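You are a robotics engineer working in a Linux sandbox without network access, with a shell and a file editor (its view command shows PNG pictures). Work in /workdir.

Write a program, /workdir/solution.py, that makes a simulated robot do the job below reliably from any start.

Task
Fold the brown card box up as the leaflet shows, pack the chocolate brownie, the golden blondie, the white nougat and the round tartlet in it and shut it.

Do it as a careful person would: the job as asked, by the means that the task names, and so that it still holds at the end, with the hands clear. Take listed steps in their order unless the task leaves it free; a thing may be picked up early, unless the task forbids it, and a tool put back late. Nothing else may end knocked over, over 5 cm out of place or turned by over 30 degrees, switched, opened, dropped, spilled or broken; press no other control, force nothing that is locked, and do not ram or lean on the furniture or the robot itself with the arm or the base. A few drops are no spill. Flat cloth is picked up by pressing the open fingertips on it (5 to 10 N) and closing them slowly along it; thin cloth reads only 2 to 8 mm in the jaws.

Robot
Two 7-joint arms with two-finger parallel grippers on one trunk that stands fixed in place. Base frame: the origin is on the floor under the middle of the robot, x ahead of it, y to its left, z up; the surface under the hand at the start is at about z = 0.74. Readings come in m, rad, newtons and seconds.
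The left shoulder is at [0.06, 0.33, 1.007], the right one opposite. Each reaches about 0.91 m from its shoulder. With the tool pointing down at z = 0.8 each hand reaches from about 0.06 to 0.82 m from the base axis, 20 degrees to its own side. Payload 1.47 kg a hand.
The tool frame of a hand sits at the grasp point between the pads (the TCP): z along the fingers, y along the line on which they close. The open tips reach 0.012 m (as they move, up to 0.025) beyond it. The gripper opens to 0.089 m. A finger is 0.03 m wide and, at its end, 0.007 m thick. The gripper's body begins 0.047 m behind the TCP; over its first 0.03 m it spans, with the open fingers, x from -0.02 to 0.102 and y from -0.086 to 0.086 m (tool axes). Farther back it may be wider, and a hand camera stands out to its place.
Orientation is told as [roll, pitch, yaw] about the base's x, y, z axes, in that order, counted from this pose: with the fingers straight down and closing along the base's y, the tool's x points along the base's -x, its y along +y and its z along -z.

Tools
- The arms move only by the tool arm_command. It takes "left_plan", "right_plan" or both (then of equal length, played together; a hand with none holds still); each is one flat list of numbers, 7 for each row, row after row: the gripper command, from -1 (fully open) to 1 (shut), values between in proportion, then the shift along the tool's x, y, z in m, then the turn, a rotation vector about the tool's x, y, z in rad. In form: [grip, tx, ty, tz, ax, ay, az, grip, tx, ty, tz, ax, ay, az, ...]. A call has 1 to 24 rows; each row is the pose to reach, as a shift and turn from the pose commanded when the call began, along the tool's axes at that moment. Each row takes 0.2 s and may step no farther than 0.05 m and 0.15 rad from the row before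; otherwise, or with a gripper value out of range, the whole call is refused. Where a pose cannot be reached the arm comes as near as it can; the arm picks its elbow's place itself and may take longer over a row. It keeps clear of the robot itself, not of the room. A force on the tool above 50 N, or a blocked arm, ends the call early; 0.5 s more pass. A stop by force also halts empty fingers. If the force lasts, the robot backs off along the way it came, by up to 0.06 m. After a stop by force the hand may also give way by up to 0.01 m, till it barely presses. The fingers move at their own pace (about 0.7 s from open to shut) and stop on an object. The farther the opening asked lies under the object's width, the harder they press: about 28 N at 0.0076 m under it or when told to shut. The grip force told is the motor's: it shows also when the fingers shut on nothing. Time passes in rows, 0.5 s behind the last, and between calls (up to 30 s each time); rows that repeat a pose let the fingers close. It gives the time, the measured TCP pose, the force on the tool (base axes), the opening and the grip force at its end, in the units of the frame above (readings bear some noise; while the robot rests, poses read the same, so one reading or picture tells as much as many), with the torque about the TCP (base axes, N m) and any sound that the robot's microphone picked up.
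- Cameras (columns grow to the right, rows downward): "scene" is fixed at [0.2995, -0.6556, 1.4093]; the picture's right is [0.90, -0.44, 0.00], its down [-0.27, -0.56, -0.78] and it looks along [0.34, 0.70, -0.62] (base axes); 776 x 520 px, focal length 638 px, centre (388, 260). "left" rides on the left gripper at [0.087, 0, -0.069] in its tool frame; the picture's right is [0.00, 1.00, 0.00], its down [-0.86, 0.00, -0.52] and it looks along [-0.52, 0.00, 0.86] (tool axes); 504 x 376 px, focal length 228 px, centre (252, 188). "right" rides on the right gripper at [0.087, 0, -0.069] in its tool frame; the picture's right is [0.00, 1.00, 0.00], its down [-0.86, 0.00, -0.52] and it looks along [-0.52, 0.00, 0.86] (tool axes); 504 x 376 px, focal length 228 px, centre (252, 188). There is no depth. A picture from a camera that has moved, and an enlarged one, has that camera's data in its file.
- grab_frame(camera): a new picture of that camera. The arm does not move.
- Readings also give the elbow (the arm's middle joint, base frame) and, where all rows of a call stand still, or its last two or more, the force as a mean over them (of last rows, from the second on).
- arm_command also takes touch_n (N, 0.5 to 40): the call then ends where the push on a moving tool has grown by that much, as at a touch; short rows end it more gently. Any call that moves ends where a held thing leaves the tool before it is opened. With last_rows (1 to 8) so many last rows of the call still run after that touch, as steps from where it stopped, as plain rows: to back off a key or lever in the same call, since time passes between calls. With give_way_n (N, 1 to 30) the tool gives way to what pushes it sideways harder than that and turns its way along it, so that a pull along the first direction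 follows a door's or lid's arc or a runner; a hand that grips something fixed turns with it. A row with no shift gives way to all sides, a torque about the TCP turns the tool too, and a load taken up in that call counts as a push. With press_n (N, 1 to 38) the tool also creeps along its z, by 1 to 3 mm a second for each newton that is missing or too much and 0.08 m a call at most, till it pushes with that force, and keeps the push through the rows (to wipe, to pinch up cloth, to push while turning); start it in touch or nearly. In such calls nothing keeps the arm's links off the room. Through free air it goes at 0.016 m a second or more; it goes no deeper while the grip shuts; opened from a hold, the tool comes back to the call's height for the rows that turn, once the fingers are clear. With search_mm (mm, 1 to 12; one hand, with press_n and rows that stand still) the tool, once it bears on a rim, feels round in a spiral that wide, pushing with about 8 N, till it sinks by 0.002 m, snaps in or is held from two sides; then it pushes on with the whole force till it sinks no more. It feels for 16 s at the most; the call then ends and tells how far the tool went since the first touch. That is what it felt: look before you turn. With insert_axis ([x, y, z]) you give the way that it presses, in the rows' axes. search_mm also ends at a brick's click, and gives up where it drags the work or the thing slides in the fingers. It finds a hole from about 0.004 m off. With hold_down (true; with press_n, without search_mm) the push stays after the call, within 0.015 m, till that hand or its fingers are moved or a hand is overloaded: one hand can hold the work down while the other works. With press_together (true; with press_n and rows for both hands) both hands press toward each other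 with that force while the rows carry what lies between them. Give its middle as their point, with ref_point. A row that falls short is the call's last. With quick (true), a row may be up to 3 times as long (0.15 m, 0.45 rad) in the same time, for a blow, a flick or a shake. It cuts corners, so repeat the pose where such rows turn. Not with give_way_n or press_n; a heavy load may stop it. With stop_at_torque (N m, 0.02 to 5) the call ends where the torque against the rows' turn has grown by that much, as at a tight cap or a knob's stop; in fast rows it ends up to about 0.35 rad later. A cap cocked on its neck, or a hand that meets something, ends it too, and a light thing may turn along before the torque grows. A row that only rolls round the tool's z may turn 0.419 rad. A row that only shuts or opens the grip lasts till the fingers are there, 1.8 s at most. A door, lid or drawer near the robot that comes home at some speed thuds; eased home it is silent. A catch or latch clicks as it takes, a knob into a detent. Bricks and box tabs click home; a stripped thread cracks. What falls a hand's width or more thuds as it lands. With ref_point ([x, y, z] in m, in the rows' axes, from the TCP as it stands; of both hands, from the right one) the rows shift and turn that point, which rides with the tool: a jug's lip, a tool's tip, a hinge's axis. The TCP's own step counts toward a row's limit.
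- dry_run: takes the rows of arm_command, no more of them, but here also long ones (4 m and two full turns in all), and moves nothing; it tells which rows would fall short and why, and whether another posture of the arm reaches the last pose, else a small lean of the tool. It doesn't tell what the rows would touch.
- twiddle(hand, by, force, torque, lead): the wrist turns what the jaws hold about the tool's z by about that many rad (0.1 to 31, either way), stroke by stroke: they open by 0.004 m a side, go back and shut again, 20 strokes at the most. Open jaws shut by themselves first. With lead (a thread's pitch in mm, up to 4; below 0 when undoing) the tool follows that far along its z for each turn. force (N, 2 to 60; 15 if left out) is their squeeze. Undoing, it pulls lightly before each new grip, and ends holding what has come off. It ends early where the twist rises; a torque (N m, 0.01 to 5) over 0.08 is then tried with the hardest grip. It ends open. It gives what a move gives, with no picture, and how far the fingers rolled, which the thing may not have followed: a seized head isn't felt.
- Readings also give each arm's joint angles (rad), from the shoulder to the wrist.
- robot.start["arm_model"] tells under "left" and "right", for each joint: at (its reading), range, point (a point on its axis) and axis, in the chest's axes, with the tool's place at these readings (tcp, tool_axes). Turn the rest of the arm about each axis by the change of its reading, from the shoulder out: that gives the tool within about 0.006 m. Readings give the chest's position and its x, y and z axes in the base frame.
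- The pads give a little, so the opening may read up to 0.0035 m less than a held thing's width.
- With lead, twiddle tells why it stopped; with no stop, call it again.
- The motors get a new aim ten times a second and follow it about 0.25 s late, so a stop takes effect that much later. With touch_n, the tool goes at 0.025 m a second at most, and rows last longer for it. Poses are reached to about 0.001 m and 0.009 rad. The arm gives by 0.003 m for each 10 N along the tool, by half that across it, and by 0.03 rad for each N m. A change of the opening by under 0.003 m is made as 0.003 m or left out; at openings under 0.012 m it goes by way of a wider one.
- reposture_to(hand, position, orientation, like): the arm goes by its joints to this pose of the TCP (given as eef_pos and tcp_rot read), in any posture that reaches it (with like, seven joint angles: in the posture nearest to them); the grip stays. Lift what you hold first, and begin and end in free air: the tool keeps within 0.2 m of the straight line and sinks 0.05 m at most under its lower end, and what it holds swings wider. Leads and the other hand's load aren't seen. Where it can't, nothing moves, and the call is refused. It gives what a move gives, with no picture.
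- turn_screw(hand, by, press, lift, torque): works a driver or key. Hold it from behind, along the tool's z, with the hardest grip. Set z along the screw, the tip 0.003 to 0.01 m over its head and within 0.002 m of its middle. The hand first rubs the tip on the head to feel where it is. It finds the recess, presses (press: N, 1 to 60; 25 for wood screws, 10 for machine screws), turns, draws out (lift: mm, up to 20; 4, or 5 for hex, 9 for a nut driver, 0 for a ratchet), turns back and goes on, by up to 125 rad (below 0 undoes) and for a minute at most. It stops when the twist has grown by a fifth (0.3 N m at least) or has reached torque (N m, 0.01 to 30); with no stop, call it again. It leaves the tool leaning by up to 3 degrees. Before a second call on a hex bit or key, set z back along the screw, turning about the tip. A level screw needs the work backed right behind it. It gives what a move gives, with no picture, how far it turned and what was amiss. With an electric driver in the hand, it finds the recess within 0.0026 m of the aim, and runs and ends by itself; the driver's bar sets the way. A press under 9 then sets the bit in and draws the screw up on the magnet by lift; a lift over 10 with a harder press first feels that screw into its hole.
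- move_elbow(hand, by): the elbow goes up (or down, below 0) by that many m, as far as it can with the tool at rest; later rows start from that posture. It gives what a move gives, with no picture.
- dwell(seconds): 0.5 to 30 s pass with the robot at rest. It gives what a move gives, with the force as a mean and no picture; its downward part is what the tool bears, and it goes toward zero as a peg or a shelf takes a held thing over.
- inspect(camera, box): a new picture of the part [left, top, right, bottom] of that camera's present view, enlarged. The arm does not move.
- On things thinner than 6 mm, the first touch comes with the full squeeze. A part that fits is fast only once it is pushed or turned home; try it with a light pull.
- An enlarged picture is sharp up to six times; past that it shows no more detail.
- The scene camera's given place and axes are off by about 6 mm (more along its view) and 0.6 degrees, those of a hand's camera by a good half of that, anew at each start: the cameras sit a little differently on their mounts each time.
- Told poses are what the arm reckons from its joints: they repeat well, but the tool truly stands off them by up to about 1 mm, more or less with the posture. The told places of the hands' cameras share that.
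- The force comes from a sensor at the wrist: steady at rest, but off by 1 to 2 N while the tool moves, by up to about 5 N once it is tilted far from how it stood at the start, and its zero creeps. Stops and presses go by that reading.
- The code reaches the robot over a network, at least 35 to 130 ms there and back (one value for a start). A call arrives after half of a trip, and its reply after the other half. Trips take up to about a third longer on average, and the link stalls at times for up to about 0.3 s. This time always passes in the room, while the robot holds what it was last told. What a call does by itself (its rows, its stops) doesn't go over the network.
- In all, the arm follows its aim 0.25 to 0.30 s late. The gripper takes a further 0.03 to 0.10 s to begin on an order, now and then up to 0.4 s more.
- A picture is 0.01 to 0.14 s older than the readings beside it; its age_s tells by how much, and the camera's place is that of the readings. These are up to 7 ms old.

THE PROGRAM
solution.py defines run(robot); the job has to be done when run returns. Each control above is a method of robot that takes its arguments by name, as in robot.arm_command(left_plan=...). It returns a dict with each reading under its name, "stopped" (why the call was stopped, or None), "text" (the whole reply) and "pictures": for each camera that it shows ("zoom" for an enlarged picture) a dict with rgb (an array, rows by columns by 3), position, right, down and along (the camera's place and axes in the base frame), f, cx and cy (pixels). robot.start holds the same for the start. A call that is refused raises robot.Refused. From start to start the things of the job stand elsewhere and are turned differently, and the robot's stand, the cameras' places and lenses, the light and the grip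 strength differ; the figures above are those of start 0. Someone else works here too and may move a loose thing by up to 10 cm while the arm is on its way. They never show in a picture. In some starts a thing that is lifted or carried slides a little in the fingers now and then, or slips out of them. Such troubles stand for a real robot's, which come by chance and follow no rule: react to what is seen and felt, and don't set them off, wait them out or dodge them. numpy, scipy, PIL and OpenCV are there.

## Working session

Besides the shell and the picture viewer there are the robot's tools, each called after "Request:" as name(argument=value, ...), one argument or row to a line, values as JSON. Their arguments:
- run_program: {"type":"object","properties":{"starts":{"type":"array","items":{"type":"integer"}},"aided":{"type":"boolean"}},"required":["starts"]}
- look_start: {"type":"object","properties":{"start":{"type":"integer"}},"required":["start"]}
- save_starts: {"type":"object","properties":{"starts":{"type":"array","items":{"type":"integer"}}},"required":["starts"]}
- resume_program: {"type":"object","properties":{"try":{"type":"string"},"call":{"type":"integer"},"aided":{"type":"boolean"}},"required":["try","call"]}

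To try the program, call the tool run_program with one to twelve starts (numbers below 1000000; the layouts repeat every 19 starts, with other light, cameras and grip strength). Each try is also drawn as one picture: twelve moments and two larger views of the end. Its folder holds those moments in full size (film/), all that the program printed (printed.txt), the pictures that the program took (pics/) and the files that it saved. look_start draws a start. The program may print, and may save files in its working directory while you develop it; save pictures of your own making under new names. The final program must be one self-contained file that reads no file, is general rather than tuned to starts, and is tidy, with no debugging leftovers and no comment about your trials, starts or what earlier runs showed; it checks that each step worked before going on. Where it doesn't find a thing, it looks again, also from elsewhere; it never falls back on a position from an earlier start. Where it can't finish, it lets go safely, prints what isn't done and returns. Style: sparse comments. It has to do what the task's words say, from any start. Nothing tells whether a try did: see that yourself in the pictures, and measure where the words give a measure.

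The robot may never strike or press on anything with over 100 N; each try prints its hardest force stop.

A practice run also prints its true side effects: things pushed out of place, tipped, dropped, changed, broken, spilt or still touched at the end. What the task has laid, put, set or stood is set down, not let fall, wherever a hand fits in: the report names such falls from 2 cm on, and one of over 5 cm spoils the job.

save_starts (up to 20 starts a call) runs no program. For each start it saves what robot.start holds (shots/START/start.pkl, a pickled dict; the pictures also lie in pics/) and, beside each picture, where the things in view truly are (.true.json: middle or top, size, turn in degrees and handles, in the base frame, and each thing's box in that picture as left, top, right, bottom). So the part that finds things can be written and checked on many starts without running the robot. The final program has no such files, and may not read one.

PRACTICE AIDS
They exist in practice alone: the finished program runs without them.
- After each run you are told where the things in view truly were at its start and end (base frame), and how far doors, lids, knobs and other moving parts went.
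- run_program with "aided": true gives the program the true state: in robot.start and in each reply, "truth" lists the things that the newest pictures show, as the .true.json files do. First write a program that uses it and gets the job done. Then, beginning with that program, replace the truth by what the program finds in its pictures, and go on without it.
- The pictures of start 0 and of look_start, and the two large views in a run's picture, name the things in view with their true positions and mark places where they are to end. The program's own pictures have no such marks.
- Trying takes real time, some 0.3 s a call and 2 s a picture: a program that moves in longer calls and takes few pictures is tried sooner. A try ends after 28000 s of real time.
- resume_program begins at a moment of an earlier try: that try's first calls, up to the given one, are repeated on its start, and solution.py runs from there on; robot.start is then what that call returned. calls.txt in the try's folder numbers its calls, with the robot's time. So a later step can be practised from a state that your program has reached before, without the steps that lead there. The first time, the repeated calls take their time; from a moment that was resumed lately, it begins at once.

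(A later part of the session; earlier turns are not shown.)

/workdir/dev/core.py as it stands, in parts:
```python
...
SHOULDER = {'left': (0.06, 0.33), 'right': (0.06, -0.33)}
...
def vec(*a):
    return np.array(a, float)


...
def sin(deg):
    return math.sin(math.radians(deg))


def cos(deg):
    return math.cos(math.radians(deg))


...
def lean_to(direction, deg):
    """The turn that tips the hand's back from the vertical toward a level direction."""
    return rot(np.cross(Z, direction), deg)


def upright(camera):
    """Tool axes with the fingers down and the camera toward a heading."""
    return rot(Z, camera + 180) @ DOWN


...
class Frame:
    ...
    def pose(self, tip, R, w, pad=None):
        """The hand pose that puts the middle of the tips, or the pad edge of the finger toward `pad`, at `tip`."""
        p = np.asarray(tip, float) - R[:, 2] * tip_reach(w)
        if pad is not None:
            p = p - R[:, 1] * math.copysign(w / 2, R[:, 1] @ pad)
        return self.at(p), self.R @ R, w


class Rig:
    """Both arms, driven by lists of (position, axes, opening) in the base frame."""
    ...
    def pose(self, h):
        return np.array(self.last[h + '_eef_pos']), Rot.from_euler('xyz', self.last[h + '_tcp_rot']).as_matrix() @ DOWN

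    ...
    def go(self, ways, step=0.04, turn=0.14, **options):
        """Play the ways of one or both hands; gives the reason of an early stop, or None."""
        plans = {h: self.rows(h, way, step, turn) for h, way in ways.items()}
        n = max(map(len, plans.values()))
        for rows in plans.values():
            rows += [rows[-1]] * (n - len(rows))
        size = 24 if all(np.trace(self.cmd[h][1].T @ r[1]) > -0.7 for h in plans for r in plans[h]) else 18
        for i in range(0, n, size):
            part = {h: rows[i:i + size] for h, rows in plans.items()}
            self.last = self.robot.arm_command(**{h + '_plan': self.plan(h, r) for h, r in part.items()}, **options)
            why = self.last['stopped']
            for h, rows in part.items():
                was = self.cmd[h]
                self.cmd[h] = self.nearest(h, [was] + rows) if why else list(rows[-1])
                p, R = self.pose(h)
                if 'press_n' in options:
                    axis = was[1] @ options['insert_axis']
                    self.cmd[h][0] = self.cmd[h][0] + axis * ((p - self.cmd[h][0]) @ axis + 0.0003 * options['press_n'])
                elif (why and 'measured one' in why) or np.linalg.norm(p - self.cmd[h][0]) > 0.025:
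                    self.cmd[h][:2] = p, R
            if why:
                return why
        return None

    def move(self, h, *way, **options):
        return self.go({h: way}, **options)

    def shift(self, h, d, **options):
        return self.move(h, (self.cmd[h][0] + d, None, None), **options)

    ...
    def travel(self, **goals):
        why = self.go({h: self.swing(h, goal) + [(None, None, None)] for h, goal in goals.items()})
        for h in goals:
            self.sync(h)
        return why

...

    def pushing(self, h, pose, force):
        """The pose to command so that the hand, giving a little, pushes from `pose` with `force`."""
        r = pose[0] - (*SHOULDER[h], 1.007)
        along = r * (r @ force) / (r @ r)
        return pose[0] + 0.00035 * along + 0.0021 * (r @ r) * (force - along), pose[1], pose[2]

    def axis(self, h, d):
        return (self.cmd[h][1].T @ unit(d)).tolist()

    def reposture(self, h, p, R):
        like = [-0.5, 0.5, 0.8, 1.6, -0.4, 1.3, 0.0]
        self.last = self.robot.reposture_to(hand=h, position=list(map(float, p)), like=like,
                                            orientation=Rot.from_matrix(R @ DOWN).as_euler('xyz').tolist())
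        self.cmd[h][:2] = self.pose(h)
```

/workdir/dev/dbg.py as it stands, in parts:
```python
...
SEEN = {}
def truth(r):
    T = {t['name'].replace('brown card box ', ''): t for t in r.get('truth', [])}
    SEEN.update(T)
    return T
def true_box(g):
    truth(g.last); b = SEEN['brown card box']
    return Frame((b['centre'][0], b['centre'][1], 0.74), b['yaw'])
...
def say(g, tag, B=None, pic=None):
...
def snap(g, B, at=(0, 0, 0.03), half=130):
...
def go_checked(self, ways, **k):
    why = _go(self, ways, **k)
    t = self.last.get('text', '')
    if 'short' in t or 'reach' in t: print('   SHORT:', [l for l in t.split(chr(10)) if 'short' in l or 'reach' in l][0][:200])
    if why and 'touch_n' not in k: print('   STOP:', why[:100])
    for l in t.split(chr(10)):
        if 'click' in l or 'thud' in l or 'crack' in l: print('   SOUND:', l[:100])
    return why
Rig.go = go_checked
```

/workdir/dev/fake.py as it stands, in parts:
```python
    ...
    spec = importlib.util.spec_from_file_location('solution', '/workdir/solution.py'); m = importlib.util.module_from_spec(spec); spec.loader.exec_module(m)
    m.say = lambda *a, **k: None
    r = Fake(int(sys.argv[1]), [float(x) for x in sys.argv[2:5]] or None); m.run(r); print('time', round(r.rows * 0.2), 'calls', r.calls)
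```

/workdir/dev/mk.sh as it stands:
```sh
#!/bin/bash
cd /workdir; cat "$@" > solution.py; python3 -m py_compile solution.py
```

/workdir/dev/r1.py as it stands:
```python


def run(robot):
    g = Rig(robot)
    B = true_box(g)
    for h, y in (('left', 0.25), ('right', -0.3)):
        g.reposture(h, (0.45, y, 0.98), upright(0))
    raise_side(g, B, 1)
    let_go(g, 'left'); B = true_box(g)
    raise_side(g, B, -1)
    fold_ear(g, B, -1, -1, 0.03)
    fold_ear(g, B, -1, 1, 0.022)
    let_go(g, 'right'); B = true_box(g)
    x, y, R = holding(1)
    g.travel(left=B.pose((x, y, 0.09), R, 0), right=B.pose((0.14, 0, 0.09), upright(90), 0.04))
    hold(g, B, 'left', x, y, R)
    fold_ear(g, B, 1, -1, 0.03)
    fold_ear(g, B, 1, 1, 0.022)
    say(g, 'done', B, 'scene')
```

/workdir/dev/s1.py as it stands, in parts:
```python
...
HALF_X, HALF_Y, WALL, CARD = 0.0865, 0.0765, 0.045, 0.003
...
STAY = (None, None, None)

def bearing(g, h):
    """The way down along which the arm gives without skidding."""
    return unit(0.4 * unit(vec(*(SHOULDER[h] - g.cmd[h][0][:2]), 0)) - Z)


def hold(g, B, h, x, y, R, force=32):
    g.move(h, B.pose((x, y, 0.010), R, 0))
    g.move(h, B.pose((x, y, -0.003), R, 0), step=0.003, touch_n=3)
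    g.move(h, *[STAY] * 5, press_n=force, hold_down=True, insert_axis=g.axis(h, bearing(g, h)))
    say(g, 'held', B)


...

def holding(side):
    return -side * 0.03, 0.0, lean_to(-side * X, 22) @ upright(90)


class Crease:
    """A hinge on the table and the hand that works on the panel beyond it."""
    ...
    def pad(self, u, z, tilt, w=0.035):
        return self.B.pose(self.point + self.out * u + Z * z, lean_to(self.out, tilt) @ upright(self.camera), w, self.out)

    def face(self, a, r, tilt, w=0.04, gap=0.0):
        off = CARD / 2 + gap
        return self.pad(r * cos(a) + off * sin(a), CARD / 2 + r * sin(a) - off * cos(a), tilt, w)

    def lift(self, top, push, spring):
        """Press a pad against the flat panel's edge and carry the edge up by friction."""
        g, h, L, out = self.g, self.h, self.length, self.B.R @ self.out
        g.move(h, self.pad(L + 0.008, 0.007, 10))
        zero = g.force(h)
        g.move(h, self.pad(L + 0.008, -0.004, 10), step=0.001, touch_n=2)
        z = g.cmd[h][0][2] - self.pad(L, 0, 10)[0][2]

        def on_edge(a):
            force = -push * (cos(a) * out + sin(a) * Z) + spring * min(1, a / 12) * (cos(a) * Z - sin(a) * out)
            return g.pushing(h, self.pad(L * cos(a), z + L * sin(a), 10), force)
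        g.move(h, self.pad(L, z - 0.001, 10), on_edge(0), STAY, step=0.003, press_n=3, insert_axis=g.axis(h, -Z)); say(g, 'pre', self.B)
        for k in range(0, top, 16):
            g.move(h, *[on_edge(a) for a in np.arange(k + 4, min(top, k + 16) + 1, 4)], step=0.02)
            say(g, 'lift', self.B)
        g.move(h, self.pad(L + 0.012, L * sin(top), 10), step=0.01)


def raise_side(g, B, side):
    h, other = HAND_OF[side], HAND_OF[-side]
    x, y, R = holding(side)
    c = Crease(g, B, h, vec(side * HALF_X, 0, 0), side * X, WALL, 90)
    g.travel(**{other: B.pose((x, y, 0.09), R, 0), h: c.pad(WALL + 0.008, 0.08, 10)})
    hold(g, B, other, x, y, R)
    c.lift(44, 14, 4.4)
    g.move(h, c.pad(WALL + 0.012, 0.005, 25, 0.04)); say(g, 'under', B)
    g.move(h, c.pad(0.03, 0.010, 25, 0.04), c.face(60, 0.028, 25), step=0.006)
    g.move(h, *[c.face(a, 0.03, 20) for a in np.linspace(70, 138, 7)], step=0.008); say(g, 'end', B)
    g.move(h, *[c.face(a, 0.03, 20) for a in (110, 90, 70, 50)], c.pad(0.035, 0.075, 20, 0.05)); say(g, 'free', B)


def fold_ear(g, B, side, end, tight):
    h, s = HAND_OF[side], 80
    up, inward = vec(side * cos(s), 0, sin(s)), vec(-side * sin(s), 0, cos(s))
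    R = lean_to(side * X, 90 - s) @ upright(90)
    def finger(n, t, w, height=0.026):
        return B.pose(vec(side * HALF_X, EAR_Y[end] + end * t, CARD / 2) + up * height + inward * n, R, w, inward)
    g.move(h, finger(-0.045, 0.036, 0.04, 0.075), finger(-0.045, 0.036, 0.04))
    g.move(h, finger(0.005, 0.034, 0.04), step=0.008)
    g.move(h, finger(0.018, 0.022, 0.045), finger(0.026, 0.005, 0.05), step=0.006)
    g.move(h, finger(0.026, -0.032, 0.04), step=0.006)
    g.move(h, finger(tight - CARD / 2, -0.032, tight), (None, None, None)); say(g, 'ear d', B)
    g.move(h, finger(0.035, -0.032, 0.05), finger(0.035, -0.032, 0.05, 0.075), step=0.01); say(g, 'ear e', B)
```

```bash
cd /workdir; python3 - <<'E'
s=open('dev/core.py').read()
a=s.index('    def pushing(');b=s.index('    def axis(')
s=s[:a]+'''    def give(self, h, force):
        """How far the command has to lead the hand for it to push with `force`."""
        r = self.cmd[h][0] - (*SHOULDER[h], 1.007)
        along = r * (r @ force) / (r @ r)
        return 0.00035 * along + 0.0021 * (r @ r) * (force - along)

    def bear(self, h, force, zero, within=2.0):
        """With the hand in touch, bring its push to `force`; gives the push reached."""
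        for _ in range(4):
            missing = force - (zero - self.force(h))
            if np.linalg.norm(missing) < within:
                break
            self.shift(h, 0.9 * self.give(h, missing), step=0.006)
        return zero - self.force(h)

'''+s[b:]
open('dev/core.py','w').write(s)
s=open('dev/s1.py').read()
a=s.index('def bearing(');b=s.index('def holding')
s=s[:a]+'''def hold(g, B, h, x, y, R, force=(0, 0, -15)):
    g.move(h, B.pose((x, y, 0.010), R, 0))
    zero = g.force(h)
    g.move(h, B.pose((x, y, -0.003), R, 0), step=0.003, touch_n=3)
    g.bear(h, B.R @ force, zero)
    say(g, 'held', B)


def let_go(g, h, rise=0.09):
    p = g.pose(h)[0]
    g.move(h, (p + Z * 0.002, None, None), (vec(p[0], p[1], 0.74 + rise), None, None), step=0.015)


'''+s[b:]
a=s.index('    def lift(');b=s.index('def raise_side')
s=s[:a]+'''    def lift(self, top, push, spring):
        """Press a pad against the flat panel's edge and carry the edge up by friction."""
        g, h, L, out = self.g, self.h, self.length, self.B.R @ self.out
        g.move(h, self.pad(L + 0.008, 0.007, 10))
        zero = g.force(h)
        g.move(h, self.pad(L + 0.008, -0.004, 10), step=0.001, touch_n=2)
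        z = g.cmd[h][0][2] - self.pad(L, 0, 10)[0][2]
        g.move(h, self.pad(L - 0.004, z - 0.001, 10), step=0.004)
        first = -push * out - 2.5 * Z
        g.bear(h, first, zero); say(g, 'pre', self.B)
        p, R, w = g.cmd[h]
        way = []
        for a in np.arange(4, top + 1, 4):
            force = -push * (cos(a) * out + sin(a) * Z) + spring * min(1, a / 12) * (cos(a) * Z - sin(a) * out)
            way.append((p + L * ((cos(a) - 1) * out + sin(a) * Z) + g.give(h, force - first), R, w))
        g.move(h, *way, step=0.02); say(g, 'lift', self.B)
        g.move(h, self.pad(L + 0.012, L * sin(top), 10), step=0.01)


'''+s[b:]
s=s.replace("c.lift(44, 14, 4.4)","c.lift(44, 18, 4.4)").replace("    hold(g, B, other, x, y, R)\n","    hold(g, B, other, x, y, R, (side * 6, 0, -34))\n")
open('dev/s1.py','w').write(s)
E
dev/mk.sh dev/core.py dev/dbg.py dev/s1.py dev/r1.py
```

```text
(no output)
```

Request:
run_program(
  starts=[0],
  aided=true,
)

```text
start 0: the program ran to its end; ended at 123 s after 75 calls; force stops 0; side effects: bake box is still touched; picture: runs/021_start0/film.png
truly, at the start (base frame, m): brown card box middle [0.552, -0.172, 0.741], turned -98.0 degrees; chocolate brownie middle [0.665, 0.176, 0.76], turned 151.0 degrees; brown card box inside top [0.553, -0.172, 0.743], turned -98.0 degrees; golden blondie middle [0.589, 0.224, 0.76], turned 141.0 degrees; white nougat middle [0.617, 0.1, 0.76], turned 144.0 degrees; round tartlet middle [0.541, 0.148, 0.76], turned 147.0 degrees; square board middle [0.603, 0.162, 0.745], turned 147.0 degrees; brown card box inner wall middle [0.403, -0.151, 0.741], turned to 0.0 degrees (shut 90.0, open 0.0); brown card box wall top middle [0.428, -0.154, 0.741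], turned to -0.0 degrees (shut 90.0, open 0.0); brown card box left front ear middle [0.466, -0.05, 0.741], turned to -0.0 degrees (shut 90.0, open 0.0); brown card box front wall middle [0.453, -0.158, 0.741], turned to -0.0 degrees (shut 90.0, open 0.0); brown card box right front ear middle [0.436, -0.266, 0.741], turned to -0.0 degrees (shut 90.0, open 0.0); brown card box left side middle [0.567, -0.063, 0.741], turned to 0.0 degrees (shut 90.0, open 0.0); brown card box right side middle [0.537, -0.28, 0.741], turned to 0.0 degrees (shut 90.0, open 0.0); brown card box left back ear middle [0.664, -0.077, 0.741], turned to 0.0 degrees (shut 90.0, open 0.0); brown card box back wall middle [0.65, -0.185, 0.741], turned to -0.0 degrees (shut 90.0, open 0.0)
truly, at the end (base frame, m): brown card box middle [0.549, -0.185, 0.741], turned -95.0 degrees; chocolate brownie middle [0.665, 0.176, 0.76], turned 151.0 degrees; brown card box inside top [0.551, -0.185, 0.743], turned -95.0 degrees; golden blondie middle [0.589, 0.224, 0.76], turned 141.0 degrees; white nougat middle [0.617, 0.1, 0.76], turned 144.0 degrees; round tartlet middle [0.541, 0.148, 0.76], turned 147.0 degrees; brown card box left side middle [0.559, -0.076, 0.742], turned to 0.5 degrees (shut 90.0, open 0.0); brown card box right side middle [0.539, -0.293, 0.742], turned to 1.0 degrees (shut 90.0, open 0.0); brown card box back wall middle [0.648, -0.194, 0.741], turned to 0.0 degrees (shut 90.0, open 0.0); brown card box front wall middle [0.45, -0.175, 0.742], turned to 0.0 degrees (shut 90.0, open 0.0); brown card box right back ear middle [0.637, -0.302, 0.742], turned to 0.0 degrees (shut 90.0, open 0.0); brown card box left back ear middle [0.657, -0.085, 0.742], turned to 0.0 degrees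 (shut 90.0, open 0.0); brown card box left front ear middle [0.458, -0.066, 0.742], turned to 0.1 degrees (shut 90.0, open 0.0); brown card box wall top middle [0.424, -0.173, 0.742], turned to 0.0 degrees (shut 90.0, open 0.0); brown card box inner wall middle [0.399, -0.17, 0.742], turned to 0.0 degrees (shut 90.0, open 0.0); brown card box right front ear middle [0.438, -0.284, 0.742], turned to 0.0 degrees (shut 90.0, open 0.0)
truly, parts that move: brown card box inner wall turns from 90 (shut) to 0 (open) degrees: 0 at the start, 0 to 0 on the way, 0 at the end; brown card box wall top turns from 90 (shut) to 0 (open) degrees: -0 at the start, -0 to -0 on the way, 0 at the end; brown card box left front ear turns from 90 (shut) to 0 (open) degrees: -0 at the start, -0 to 0.1 on the way, 0.1 at the end; brown card box front wall turns from 90 (shut) to 0 (open) degrees: -0 at the start, -0 to 0.2 on the way, 0 at the end; brown card box right front ear turns from 90 (shut) to 0 (open) degrees: -0 at the start, -0 to 0.1 on the way, 0 at the end; brown card box left side turns from 90 (shut) to 0 (open) degrees: 0 at the start, 0 to 0.5 on the way, 0.5 at the end; brown card box right side turns from 90 (shut) to 0 (open) degrees: 0 at the start, 0 to 1.1 on the way, 1 at the end; brown card box left back ear turns from 90 (shut) to 0 (open) degrees: 0 at the start, 0 to 0 on the way, 0 at the end
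held:  box[0.552, -0.172, 0.741] -98.0 0 |l F[-6  0 35] e[2 4 1] w0 
pre:  box[0.556, -0.143, 0.742] -99.0 0 |l F[-2  0  5] e[0 6 2] w0 |r F[6 0 3] e[3 1 1] w36 
lift:  box[0.556, -0.142, 0.741] -99.0 0 |l F[-1  0  4] e[1 5 2] w0 
under:  box[0.556, -0.143, 0.741] -99.0 0 |l F[-1  0  4] e[1 5 2] w0 
end:  |l F[-1  0  4] e[1 5 2] w0 
free:  |l F[-1  1  4] e[1 5 2] w0 
held:  box[0.557, -0.144, 0.741] -99.0 0 |r F[ 6  0 34] e[ 2 11 21] w0 
pre:  box[0.549, -0.185, 0.741] -95.0 0 |l F[-5  1  1] e[-3  1 -1] w36 |r F[ 3 -1  6] e[ 3 11 22] w0 
lift:  |r F[2 0 4] e[ 3 11 22] w0 
under:  |r F[2 0 4] e[ 2 11 22] w0 
end:  box[0.549, -0.184, 0.741] -95.0 0 |r F[2 0 4] e[ 2 11 22] w0 
free:  |r F[2 0 4] e[ 2 11 22] w0 
ear d:  |r F[2 0 4] e[ 2 11 22] w0 
ear e:  |r F[2 0 4] e[ 2 11 22] w0 
ear d:  |r F[2 0 4] e[ 2 11 22] w0 
ear e:  |r F[2 0 4] e[ 2 11 22] w0 
held:  box[0.549, -0.185, 0.741] -95.0 0 |l F[ 1  0 15] e[ 3  5 13] w0 
ear d:  |l F[ 1  0 16] e[ 3  5 13] w0 
ear e:  |l F[ 1  0 15] e[ 3  5 13] w0 
ear d:  |l F[ 1  0 16] e[ 3  5 13] w0 
ear e:  |l F[ 1  0 15] e[ 3  5 13] w0 
done:  |l F[ 1  0 15] e[ 3  5 13] w0
```

```bash
cd /workdir
python3 - <<'E'
s=open('dev/core.py').read()
s=s.replace("""elif (why and 'measured one' in why) or np.linalg.norm(p - self.cmd[h][0]) > 0.025:""","""elif (why and 'measured one' in why) or h + ' hand out of reach' in self.last['text']:""")
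s=s.replace("for _ in range(4):\n            missing","for _ in range(6):\n            missing")
open('dev/core.py','w').write(s)
s=open('dev/s1.py').read()
s=s.replace("""    g.move(h, B.pose((x, y, -0.003), R, 0), step=0.003, touch_n=3)
    g.bear(h, B.R @ force, zero)
""","""    g.move(h, B.pose((x, y, 0.002), R, 0), step=0.004)
    g.bear(h, B.R @ force, zero)
""")
s=s.replace("""        g.move(h, self.pad(L + 0.008, -0.004, 10), step=0.001, touch_n=2)
        z = g.cmd[h][0][2] - self.pad(L, 0, 10)[0][2]
        g.move(h, self.pad(L - 0.004, z - 0.001, 10), step=0.004)
""","""        g.move(h, self.pad(L + 0.008, -0.001, 10), step=0.004)
        g.bear(h, -3 * Z, zero, 1.5); say(g, 'down', self.B)
        g.shift(h, -0.012 * out, step=0.004)
""")
open('dev/s1.py','w').write(s)
E
dev/mk.sh dev/core.py dev/dbg.py dev/s1.py dev/r1.py
```

```text
(no output)
```

Request:
run_program(
  starts=[0],
  aided=true,
)

```text
start 0: the program ran to its end; ended at 119 s after 74 calls; force stops 1, the hardest at 50 N; side effects: bake box is still touched; picture: runs/022_start0/film.png
truly, at the start (base frame, m): brown card box middle [0.552, -0.172, 0.741], turned -98.0 degrees; chocolate brownie middle [0.665, 0.176, 0.76], turned 151.0 degrees; brown card box inside top [0.553, -0.172, 0.743], turned -98.0 degrees; golden blondie middle [0.589, 0.224, 0.76], turned 141.0 degrees; white nougat middle [0.617, 0.1, 0.76], turned 144.0 degrees; round tartlet middle [0.541, 0.148, 0.76], turned 147.0 degrees; square board middle [0.603, 0.162, 0.745], turned 147.0 degrees; brown card box inner wall middle [0.403, -0.151, 0.741], turned to 0.0 degrees (shut 90.0, open 0.0); brown card box wall top middle [0.428, -0.154, 0.741], turned to -0.0 degrees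 (shut 90.0, open 0.0); brown card box left front ear middle [0.466, -0.05, 0.741], turned to -0.0 degrees (shut 90.0, open 0.0); brown card box front wall middle [0.453, -0.158, 0.741], turned to -0.0 degrees (shut 90.0, open 0.0); brown card box right front ear middle [0.436, -0.266, 0.741], turned to -0.0 degrees (shut 90.0, open 0.0); brown card box left side middle [0.567, -0.063, 0.741], turned to 0.0 degrees (shut 90.0, open 0.0); brown card box right side middle [0.537, -0.28, 0.741], turned to 0.0 degrees (shut 90.0, open 0.0); brown card box left back ear middle [0.664, -0.077, 0.741], turned to 0.0 degrees (shut 90.0, open 0.0); brown card box back wall middle [0.65, -0.185, 0.741], turned to -0.0 degrees (shut 90.0, open 0.0)
truly, at the end (base frame, m): brown card box middle [0.552, -0.171, 0.741], turned -99.0 degrees; chocolate brownie middle [0.665, 0.176, 0.76], turned 151.0 degrees; brown card box inside top [0.553, -0.171, 0.743], turned -99.0 degrees; golden blondie middle [0.589, 0.224, 0.76], turned 141.0 degrees; white nougat middle [0.617, 0.1, 0.76], turned 144.0 degrees; round tartlet middle [0.541, 0.148, 0.76], turned 147.0 degrees; brown card box left side middle [0.567, -0.074, 0.761], turned to 58.0 degrees (shut 90.0, open 0.0); brown card box right back ear middle [0.616, -0.257, 0.773], turned to 83.6 degrees (shut 90.0, open 0.0); brown card box left back ear middle [0.639, -0.106, 0.774], turned to 82.9 degrees (shut 90.0, open 0.0); brown card box left front ear middle [0.485, -0.085, 0.775], turned to 77.5 degrees (shut 90.0, open 0.0); brown card box right side middle [0.537, -0.268, 0.761], turned to 60.4 degrees (shut 90.0, open 0.0); brown card box back wall middle [0.65, -0.186, 0.741], turned to 0.0 degrees (shut 90.0, open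 0.0); brown card box front wall middle [0.454, -0.156, 0.742], turned to 0.0 degrees (shut 90.0, open 0.0); brown card box wall top middle [0.428, -0.152, 0.742], turned to -0.0 degrees (shut 90.0, open 0.0); brown card box right front ear middle [0.463, -0.232, 0.775], turned to 79.0 degrees (shut 90.0, open 0.0); brown card box inner wall middle [0.403, -0.148, 0.742], turned to -0.0 degrees (shut 90.0, open 0.0)
truly, parts that move: brown card box inner wall turns from 90 (shut) to 0 (open) degrees: 0 at the start, 0 to 0 on the way, -0 at the end; brown card box wall top turns from 90 (shut) to 0 (open) degrees: -0 at the start, -0 to -0 on the way, -0 at the end; brown card box left front ear turns from 90 (shut) to 0 (open) degrees: -0 at the start, -0 to 149.4 on the way, 77.5 at the end; brown card box front wall turns from 90 (shut) to 0 (open) degrees: -0 at the start, -0 to -0 on the way, 0 at the end; brown card box right front ear turns from 90 (shut) to 0 (open) degrees: -0 at the start, -0 to 148.6 on the way, 79 at the end; brown card box left side turns from 90 (shut) to 0 (open) degrees: 0 at the start, 0 to 129.6 on the way, 58 at the end; brown card box right side turns from 90 (shut) to 0 (open) degrees: 0 at the start, 0 to 128.7 on the way, 60.4 at the end; brown card box left back ear turns from 90 (shut) to 0 (open) degrees: 0 at the start, 0 to 161.3 on the way, 82.9 at the end
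held:  box[0.552, -0.172, 0.741] -98.0 0 |l F[-7  0 36] e[-1 13 30] w0 
down:  |r F[ 1 -1  3] e[-1  0  3] w34 
pre:  |r F[16  0  2] e[11  1  2] w38 
lift: rs=43 |r F[15 -2  9] e[10  2  5] w37 
under: rs=17 
end: rs=129 |r F[ 4 -1  3] e[2 0 3] w41 
free: rs=64 
held: rs=64 |r F[ 7  0 35] e[ 4 11 21] w0 
down: rs=64 box[0.552, -0.171, 0.741] -98.0 0 |l F[-1 -1  3] e[ 1 -1  2] w35 
pre: rs=64 box[0.552, -0.172, 0.741] -98.0 0 |l F[-18  -1   4] e[-15   4  -2] w38 
lift: ls=41 rs=64 |l F[-17  -1  10] e[-13   5   4] w38 
under: ls=16 rs=64 
end: ls=130 rs=64 |l F[-3 -1  4] e[-2  1  2] w40 
free: ls=65 rs=64 box[0.552, -0.171, 0.741] -98.0 0 
ear d: lfe=149 ls=80 rs=64 |l F[-2 -1 -1] e[-1 -1 -1] w29 
   STOP: stopped in row 4 (right hand): the force on the tool passed its limit at 50 N (the readings are from
ear e: lfe=118 ls=69 rs=64 box[0.551, -0.168, 0.741] -98.0 0 |l F[2 1 4] e[0 0 0] w51 |r F[ 0 -2  3] e[ 3 12 22] w0 stopped in row 4 (right hand): the force on the to
ear d: lbe=161 lfe=78 ls=77 rs=64 box[0.552, -0.171, 0.741] -99.0 0 |l F[-1  0  1] e[-2 -2 -5] w20 |r F[1 0 4] e[ 4 12 23] w0 
ear e: lbe=83 lfe=78 ls=58 rs=64 |l F[0 0 0] e[-1 -3 -5] w50 |r F[1 0 4] e[ 4 13 23] w0 
held: lbe=83 lfe=78 ls=58 rs=64 |l F[ 1  1 15] e[ 2  5 13] w0 
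ear d: lbe=83 lfe=78 ls=58 rfe=149 rs=80 |l F[-1  1 15] e[ 2  5 13] w0 |r F[ 2 -1  0] e[ 0 -1  0] w30 
ear e: lbe=83 lfe=78 ls=58 rfe=79 rs=59 |l F[-1  1 15] e[ 2  5 13] w0 
ear d: lbe=83 lfe=78 ls=58 rbe=158 rfe=79 rs=80 |l F[-1  0 15] e[ 2  5 13] w0 |r F[3 1 0] e[ 0  0 -1] w21 
ear e: lbe=83 lfe=78 ls=58 rbe=84 rfe=79 rs=60 |l F[-1  0 15] e[ 2  5 13] w0 
done: lbe=83 lfe=78 ls=58 rbe=84 rfe=79 rs=60 |l F[-1  0 15] e[ 2  5 13] w0
```

```bash
cd /workdir
python3 - <<'E'
s=open('dev/s1.py').read()
s=s.replace("""    g.move(h, finger(0.035, -0.032, 0.05), finger(0.035, -0.032, 0.05, 0.075), step=0.01); say(g, 'ear e', B)
""","""    g.move(h, finger(0.026, -0.03, 0.05), finger(0.022, 0.036, 0.05), finger(0.015, 0.04, 0.05, 0.085), step=0.015)
""").replace("; say(g, 'down', self.B)","").replace("; say(g, 'under', B)","").replace("; say(g, 'pre', self.B)","").replace("    say(g, 'held', B)\n","").replace("; say(g, 'free', B)","")
s=s.replace("g.move(h, finger(-0.045, 0.036, 0.04, 0.075), finger(-0.045, 0.036, 0.04))\n    g.move(h, finger(0.005, 0.034, 0.04), step=0.008)\n    g.move(h, finger(0.018, 0.022, 0.045), finger(0.026, 0.005, 0.05), step=0.006)\n    g.move(h, finger(0.026, -0.032, 0.04), step=0.006)\n    g.move(h, finger(tight - CARD / 2, -0.032, tight), (None, None, None))",
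"g.move(h, finger(-0.045, 0.036, 0.04, 0.085), finger(-0.045, 0.036, 0.04))\n    g.move(h, finger(0.005, 0.034, 0.04), finger(0.018, 0.022, 0.045), finger(0.026, 0.005, 0.05), finger(0.026, -0.032, 0.04),\n           finger(tight - CARD / 2, -0.032, tight), STAY, step=0.008)")
s=s.replace("    return zero","    return zero")
s+='''

def tray(g, B):
    raise_side(g, B, 1)
    let_go(g, 'left')
    raise_side(g, B, -1)
    g.shift('right', g.give('right', Z * 18 + B.R @ X * 6), step=0.01)
    fold_ear(g, B, -1, -1, 0.03)
    fold_ear(g, B, -1, 1, 0.019)
    let_go(g, 'right')
    x, y, R = holding(1)
    g.travel(left=B.pose((x, y, 0.09), R, 0), right=B.pose((0.14, 0, 0.09), upright(90), 0.04))
    hold(g, B, 'left', x, y, R)
    fold_ear(g, B, 1, 1, 0.019)
    fold_ear(g, B, 1, -1, 0.03)
    let_go(g, 'left')
'''
open('dev/s1.py','w').write(s)
E
cat > dev/s2.py <<'E'


FLAP = 0.0965


def raise_front(g, B):
    h = 'right'
    c = Crease(g, B, h, vec(0, -HALF_Y, 0), -Y, FLAP, 0)
    R = lean_to(-X, 25) @ upright(90)
    g.travel(left=B.pose((-0.015, 0.03, 0.09), R, 0), right=c.pad(FLAP + 0.008, 0.08, 10))
    hold(g, B, 'left', -0.015, 0.03, R, (0, -3, -30))
    c.lift(40, 8, 2.4)
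    g.move(h, c.pad(FLAP + 0.012, 0.005, 25)); say(g, 'under', B)
    g.move(h, *[c.pad((FLAP - 0.006) * cos(a) - 0.004, FLAP * sin(a) - 0.012, 25) for a in range(15, 70, 5)], step=0.01); say(g, 'mid', B)
    g.move(h, c.face(72, 0.07, 25), c.face(75, 0.04, 20), c.face(92, 0.04, 12), step=0.008); say(g, 'up', B)
    return c
E
cat > dev/r1.py <<'E'


def run(robot):
    g = Rig(robot)
    B = true_box(g)
    for h, y in (('left', 0.25), ('right', -0.3)):
        g.reposture(h, (0.45, y, 0.98), upright(0))
    tray(g, B)
    say(g, 'tray', B)
    B = true_box(g)
    c = raise_front(g, B)
    snap(g, B, (0, -0.06, 0.04), 100)
    for a in (98, 104, 110, 116):
        g.move('right', c.face(a, 0.04, 12), step=0.004); say(g, a, B)
    snap(g, B, (0, -0.06, 0.04), 100)
E
dev/mk.sh dev/core.py dev/dbg.py dev/s1.py dev/s2.py dev/r1.py; python3 dev/fake.py 0
```

```text
   !! bear:192<hold:266<raise_side:315 LOW 19
   !! bear:192<hold:266<raise_side:315 LOW -11
   !! bear:192<hold:266<raise_side:315 LOW -40
   !! bear:192<hold:266<raise_side:315 LOW -69
   !! bear:192<hold:266<raise_side:315 LOW -98
   !! bear:192<hold:266<raise_side:315 LOW -126
   !! let_go:271<tray:337<run:372 LOW -124
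   !! bear:192<hold:266<raise_side:315 LOW 13
   !! bear:192<hold:266<raise_side:315 LOW -5
   !! bear:192<hold:266<raise_side:315 LOW -23
   !! bear:192<hold:266<raise_side:315 LOW -41
   !! bear:192<hold:266<raise_side:315 LOW -59
   !! bear:192<lift:300<raise_side:316 GAP 8
   !! lift:306<raise_side:316<tray:338 GAP 10 ARM 10
   !! tray:339<run:372 LOW -54
   !! fold_ear:332<tray:341<run:372 REACH left 5mm
   !! let_go:271<tray:342<run:372 LOW -47
   !! tray:344<run:372 REACH left 548mm LIM ['l4', 'l2']
   !! hold:263<tray:345<run:372 REACH left 579mm LIM ['l2', 'l4']
   !! hold:265<tray:345<run:372 REACH left 586mm LIM ['l2', 'l4']
   !! bear:192<hold:266<tray:345 REACH left 603mm LIM ['l2', 'l4']
   !! bear:192<hold:266<tray:345 REACH left 632mm LIM ['l2', 'l4']
   !! bear:192<hold:266<tray:345 REACH left 675mm LOW 8 LIM ['l2', 'l4']
   !! bear:192<hold:266<tray:345 REACH left 734mm LOW -5 LIM ['l2', 'l4']
   !! bear:192<hold:266<tray:345 REACH left 808mm LOW -18 LIM ['l2', 'l4']
   !! bear:192<hold:266<tray:345 REACH left 889mm LOW -32 LIM ['l2', 'l4']
   !! let_go:271<tray:348<run:372 REACH left 1090mm LOW -30 LIM ['l2', 'l4', 'l1', 'l7']
   !! raise_front:358<run:375 REACH left 1209mm LIM ['l1', 'l2', 'l4', 'l7']
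   !! raise_front:358<run:375 REACH left 1455mm LIM ['l1', 'l2', 'l4', 'l7']
   !! raise_front:358<run:375 REACH left 1302mm LIM ['l1', 'l2', 'l4', 'l7']
   !! hold:263<raise_front:359<run:375 REACH left 1078mm LIM ['l1', 'l2', 'l4', 'l7']
   !! hold:265<raise_front:359<run:375 REACH left 1155mm LIM ['l1', 'l2', 'l4', 'l7']
   !! bear:192<hold:266<raise_front:359 REACH left 1120mm LOW 15 LIM ['l1', 'l2', 'l4', 'l7']
   !! bear:192<hold:266<raise_front:359 REACH left 1088mm LOW -15 LIM ['l1', 'l2', 'l4', 'l7']
   !! bear:192<hold:266<raise_front:359 REACH left 1065mm LOW -45 LIM ['l1', 'l2', 'l4', 'l7']
   !! bear:192<hold:266<raise_front:359 REACH left 1181mm LOW -74 LIM ['l1', 'l2', 'l4', 'l7']
   !! bear:192<hold:266<raise_front:359 REACH left 1238mm LOW -103 LIM ['l1', 'l4', 'l7', 'l2']
   !! bear:192<hold:266<raise_front:359 REACH left 1306mm LOW -131 LIM ['l1', 'l2', 'l4', 'l7']
time 188 calls 122
```

Request:
run_program(
  starts=[0],
  aided=true,
)

```text
start 0: the program ran to its end; ended at 143 s after 84 calls; force stops 1, the hardest at 72 N; side effects: bake box is still touched; picture: runs/023_start0/film.png
truly, at the start (base frame, m): brown card box middle [0.552, -0.172, 0.741], turned -98.0 degrees; chocolate brownie middle [0.665, 0.176, 0.76], turned 151.0 degrees; brown card box inside top [0.553, -0.172, 0.743], turned -98.0 degrees; golden blondie middle [0.589, 0.224, 0.76], turned 141.0 degrees; white nougat middle [0.617, 0.1, 0.76], turned 144.0 degrees; round tartlet middle [0.541, 0.148, 0.76], turned 147.0 degrees; square board middle [0.603, 0.162, 0.745], turned 147.0 degrees; brown card box inner wall middle [0.403, -0.151, 0.741], turned to 0.0 degrees (shut 90.0, open 0.0); brown card box wall top middle [0.428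, -0.154, 0.741], turned to -0.0 degrees (shut 90.0, open 0.0); brown card box left front ear middle [0.466, -0.05, 0.741], turned to -0.0 degrees (shut 90.0, open 0.0); brown card box front wall middle [0.453, -0.158, 0.741], turned to -0.0 degrees (shut 90.0, open 0.0); brown card box right front ear middle [0.436, -0.266, 0.741], turned to -0.0 degrees (shut 90.0, open 0.0); brown card box left side middle [0.567, -0.063, 0.741], turned to 0.0 degrees (shut 90.0, open 0.0); brown card box right side middle [0.537, -0.28, 0.741], turned to 0.0 degrees (shut 90.0, open 0.0); brown card box left back ear middle [0.664, -0.077, 0.741], turned to 0.0 degrees (shut 90.0, open 0.0); brown card box back wall middle [0.65, -0.185, 0.741], turned to -0.0 degrees (shut 90.0, open 0.0)
truly, at the end (base frame, m): brown card box middle [0.568, -0.147, 0.741], turned -92.0 degrees; chocolate brownie middle [0.665, 0.176, 0.76], turned 151.0 degrees; brown card box inside top [0.57, -0.147, 0.743], turned -92.0 degrees; golden blondie middle [0.589, 0.224, 0.76], turned 141.0 degrees; white nougat middle [0.617, 0.1, 0.76], turned 144.0 degrees; round tartlet middle [0.541, 0.148, 0.76], turned 147.0 degrees; brown card box left back ear middle [0.647, -0.074, 0.773], turned to 82.2 degrees (shut 90.0, open 0.0); brown card box left side middle [0.572, -0.049, 0.761], turned to 60.9 degrees (shut 90.0, open 0.0); brown card box back wall middle [0.667, -0.15, 0.741], turned to 0.0 degrees (shut 90.0, open 0.0); brown card box front wall middle [0.469, -0.143, 0.742], turned to 0.7 degrees (shut 90.0, open 0.0); brown card box left front ear middle [0.491, -0.071, 0.775], turned to 77.8 degrees (shut 90.0, open 0.0); brown card box wall top middle [0.443, -0.142, 0.742], turned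 to -0.3 degrees (shut 90.0, open 0.0); brown card box right back ear middle [0.644, -0.223, 0.772], turned to 77.2 degrees (shut 90.0, open 0.0); brown card box right side middle [0.565, -0.243, 0.762], turned to 64.5 degrees (shut 90.0, open 0.0); brown card box right front ear middle [0.463, -0.24, 0.762], turned to -0.6 degrees (shut 90.0, open 0.0); brown card box inner wall middle [0.418, -0.141, 0.742], turned to -0.0 degrees (shut 90.0, open 0.0)
truly, parts that move: brown card box inner wall turns from 90 (shut) to 0 (open) degrees: 0 at the start, 0 to 0 on the way, -0 at the end; brown card box wall top turns from 90 (shut) to 0 (open) degrees: -0 at the start, -0.3 to -0 on the way, -0.3 at the end; brown card box left front ear turns from 90 (shut) to 0 (open) degrees: -0 at the start, -0 to 149.7 on the way, 77.8 at the end; brown card box front wall turns from 90 (shut) to 0 (open) degrees: -0 at the start, -0 to 0.7 on the way, 0.7 at the end; brown card box right front ear turns from 90 (shut) to 0 (open) degrees: -0 at the start, -0.6 to 3.9 on the way, -0.6 at the end; brown card box left side turns from 90 (shut) to 0 (open) degrees: 0 at the start, 0 to 129.9 on the way, 60.9 at the end; brown card box right side turns from 90 (shut) to 0 (open) degrees: 0 at the start, 0 to 129.5 on the way, 64.5 at the end; brown card box left back ear turns from 90 (shut) to 0 (open) degrees: 0 at the start, 0 to 159.1 on the way, 82.2 at the end
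lift: rs=43 box[0.552, -0.172, 0.741] -98.0 0 |r F[15 -2  9] e[10  2  5] w37 
end: rs=130 |r F[ 4 -1  2] e[1 0 3] w41 
lift: ls=40 rs=64 box[0.552, -0.171, 0.741] -98.0 0 |l F[-16  -2   8] e[-13   5   3] w38 
end: ls=130 rs=64 |l F[-3 -1  4] e[-2  1  2] w40 
ear d: lfe=150 ls=80 rs=64 box[0.551, -0.171, 0.741] -98.0 0 |r F[ 0  4 14] e[0 7 9] w0 
ear d: lbe=159 lfe=78 ls=81 rs=64 box[0.55, -0.171, 0.741] -98.0 0 |l F[-2  2  0] e[0 0 0] w19 |r F[ 1  3 15] e[0 7 9] w0 
   SHORT: left hand out of reach, approached as far as the arm can: row 6 (row 6: the arm is stretched; short by 0.005 m and 0.0 rad)
ear d: lbe=83 lfe=78 ls=61 rbe=151 rs=94 box[0.526, -0.184, 0.742] -94.0 0 |l F[ 0  0 15] e[ 1  4 12] w0 |r F[5 3 0] e[ 4  1 -1] w20 
   STOP: stopped in row 8 (right hand): the force on the tool passed its limit at 72 N (the readings are from
ear d: lbe=82 lfe=78 ls=61 rbe=77 rfe=4 rs=82 box[0.569, -0.146, 0.741] -89.0 0 |l F[-1  1  3] e[ 1  4 13] w0 |r F[ 2 -2  2] e[1 0 1] w32 
tray: lbe=82 lfe=78 ls=61 rbe=77 rs=65 box[0.567, -0.146, 0.742] -92.0 0 |l F[0 0 0] e[ 1  3 12] w0 
lift: lbe=82 lfe=78 ls=61 rbe=77 rs=64 box[0.568, -0.147, 0.741] -92.0 0 
under: lbe=82 lfe=78 ls=61 rbe=77 rs=64 LIMr[-1.2 -0.3  1.7  2.8 -0.7 -0.1  2.9] 
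mid: lbe=82 lfe=78 ls=61 rbe=77 rs=64 
up: lbe=82 lfe=78 ls=61 rbe=77 rs=64 
98: lbe=82 lfe=78 ls=61 rbe=77 rs=64 
104: lbe=82 lfe=78 ls=61 rbe=77 rs=64 
110: lbe=82 lfe=78 ls=61 rbe=77 rs=64 
116: lbe=82 lfe=78 ls=61 rbe=77 rs=64
```

```bash
cd /workdir
python3 - <<'E'
s=open('dev/dbg.py').read()
s=s.replace("""    t = self.last.get('text', '')
""","""    t = self.last.get('text', '')
    SEEN['n'] = SEEN.get('n', 0) + 1
    b = truth(self.last).get('brown card box')
    if b:
        now = np.r_[b['centre'][:2], b['yaw'] * 0.0015]
        if np.linalg.norm(now - SEEN.get('pos', now)) > 0.003: print('   MOVED in go', SEEN['n'], list(ways), b['centre'], b['yaw'])
        SEEN['pos'] = now
""")
open('dev/dbg.py','w').write(s)
s=open('dev/fake.py').read()
s=s.replace("    m.say = lambda *a, **k: None\n","    m.say = lambda *a, **k: None; m.Rig.bear = lambda self, h, force, *a, **k: force\n")
open('dev/fake.py','w').write(s)
E
cat runs/023_start0/calls.txt | sed -n 40,60p | tr '\n' ';'; ls runs/023_start0/film
```

```text
40 63.8 s arm_command;41 66.4 s arm_command;42 70.8 s arm_command;43 73.5 s arm_command;44 76.2 s arm_command;45 80.6 s arm_command;46 82.4 s arm_command;47 84.4 s arm_command;48 86.3 s arm_command;49 87.5 s arm_command;50 88.5 s arm_command;51 89.5 s arm_command;52 90.4 s arm_command;53 92.1 s arm_command;54 96.5 s arm_command;55 99.9 s arm_command;56 102.4 s arm_command;57 106.8 s arm_command;58 109.5 s arm_command;59 111.5 s arm_command;60 114.8 s arm_command;00_0s.png
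01_13s.png
02_25s.png
03_37s.png
04_48s.png
05_60s.png
06_73s.png
07_86s.png
08_100s.png
09_115s.png
10_128s.png
11_143s.png
```

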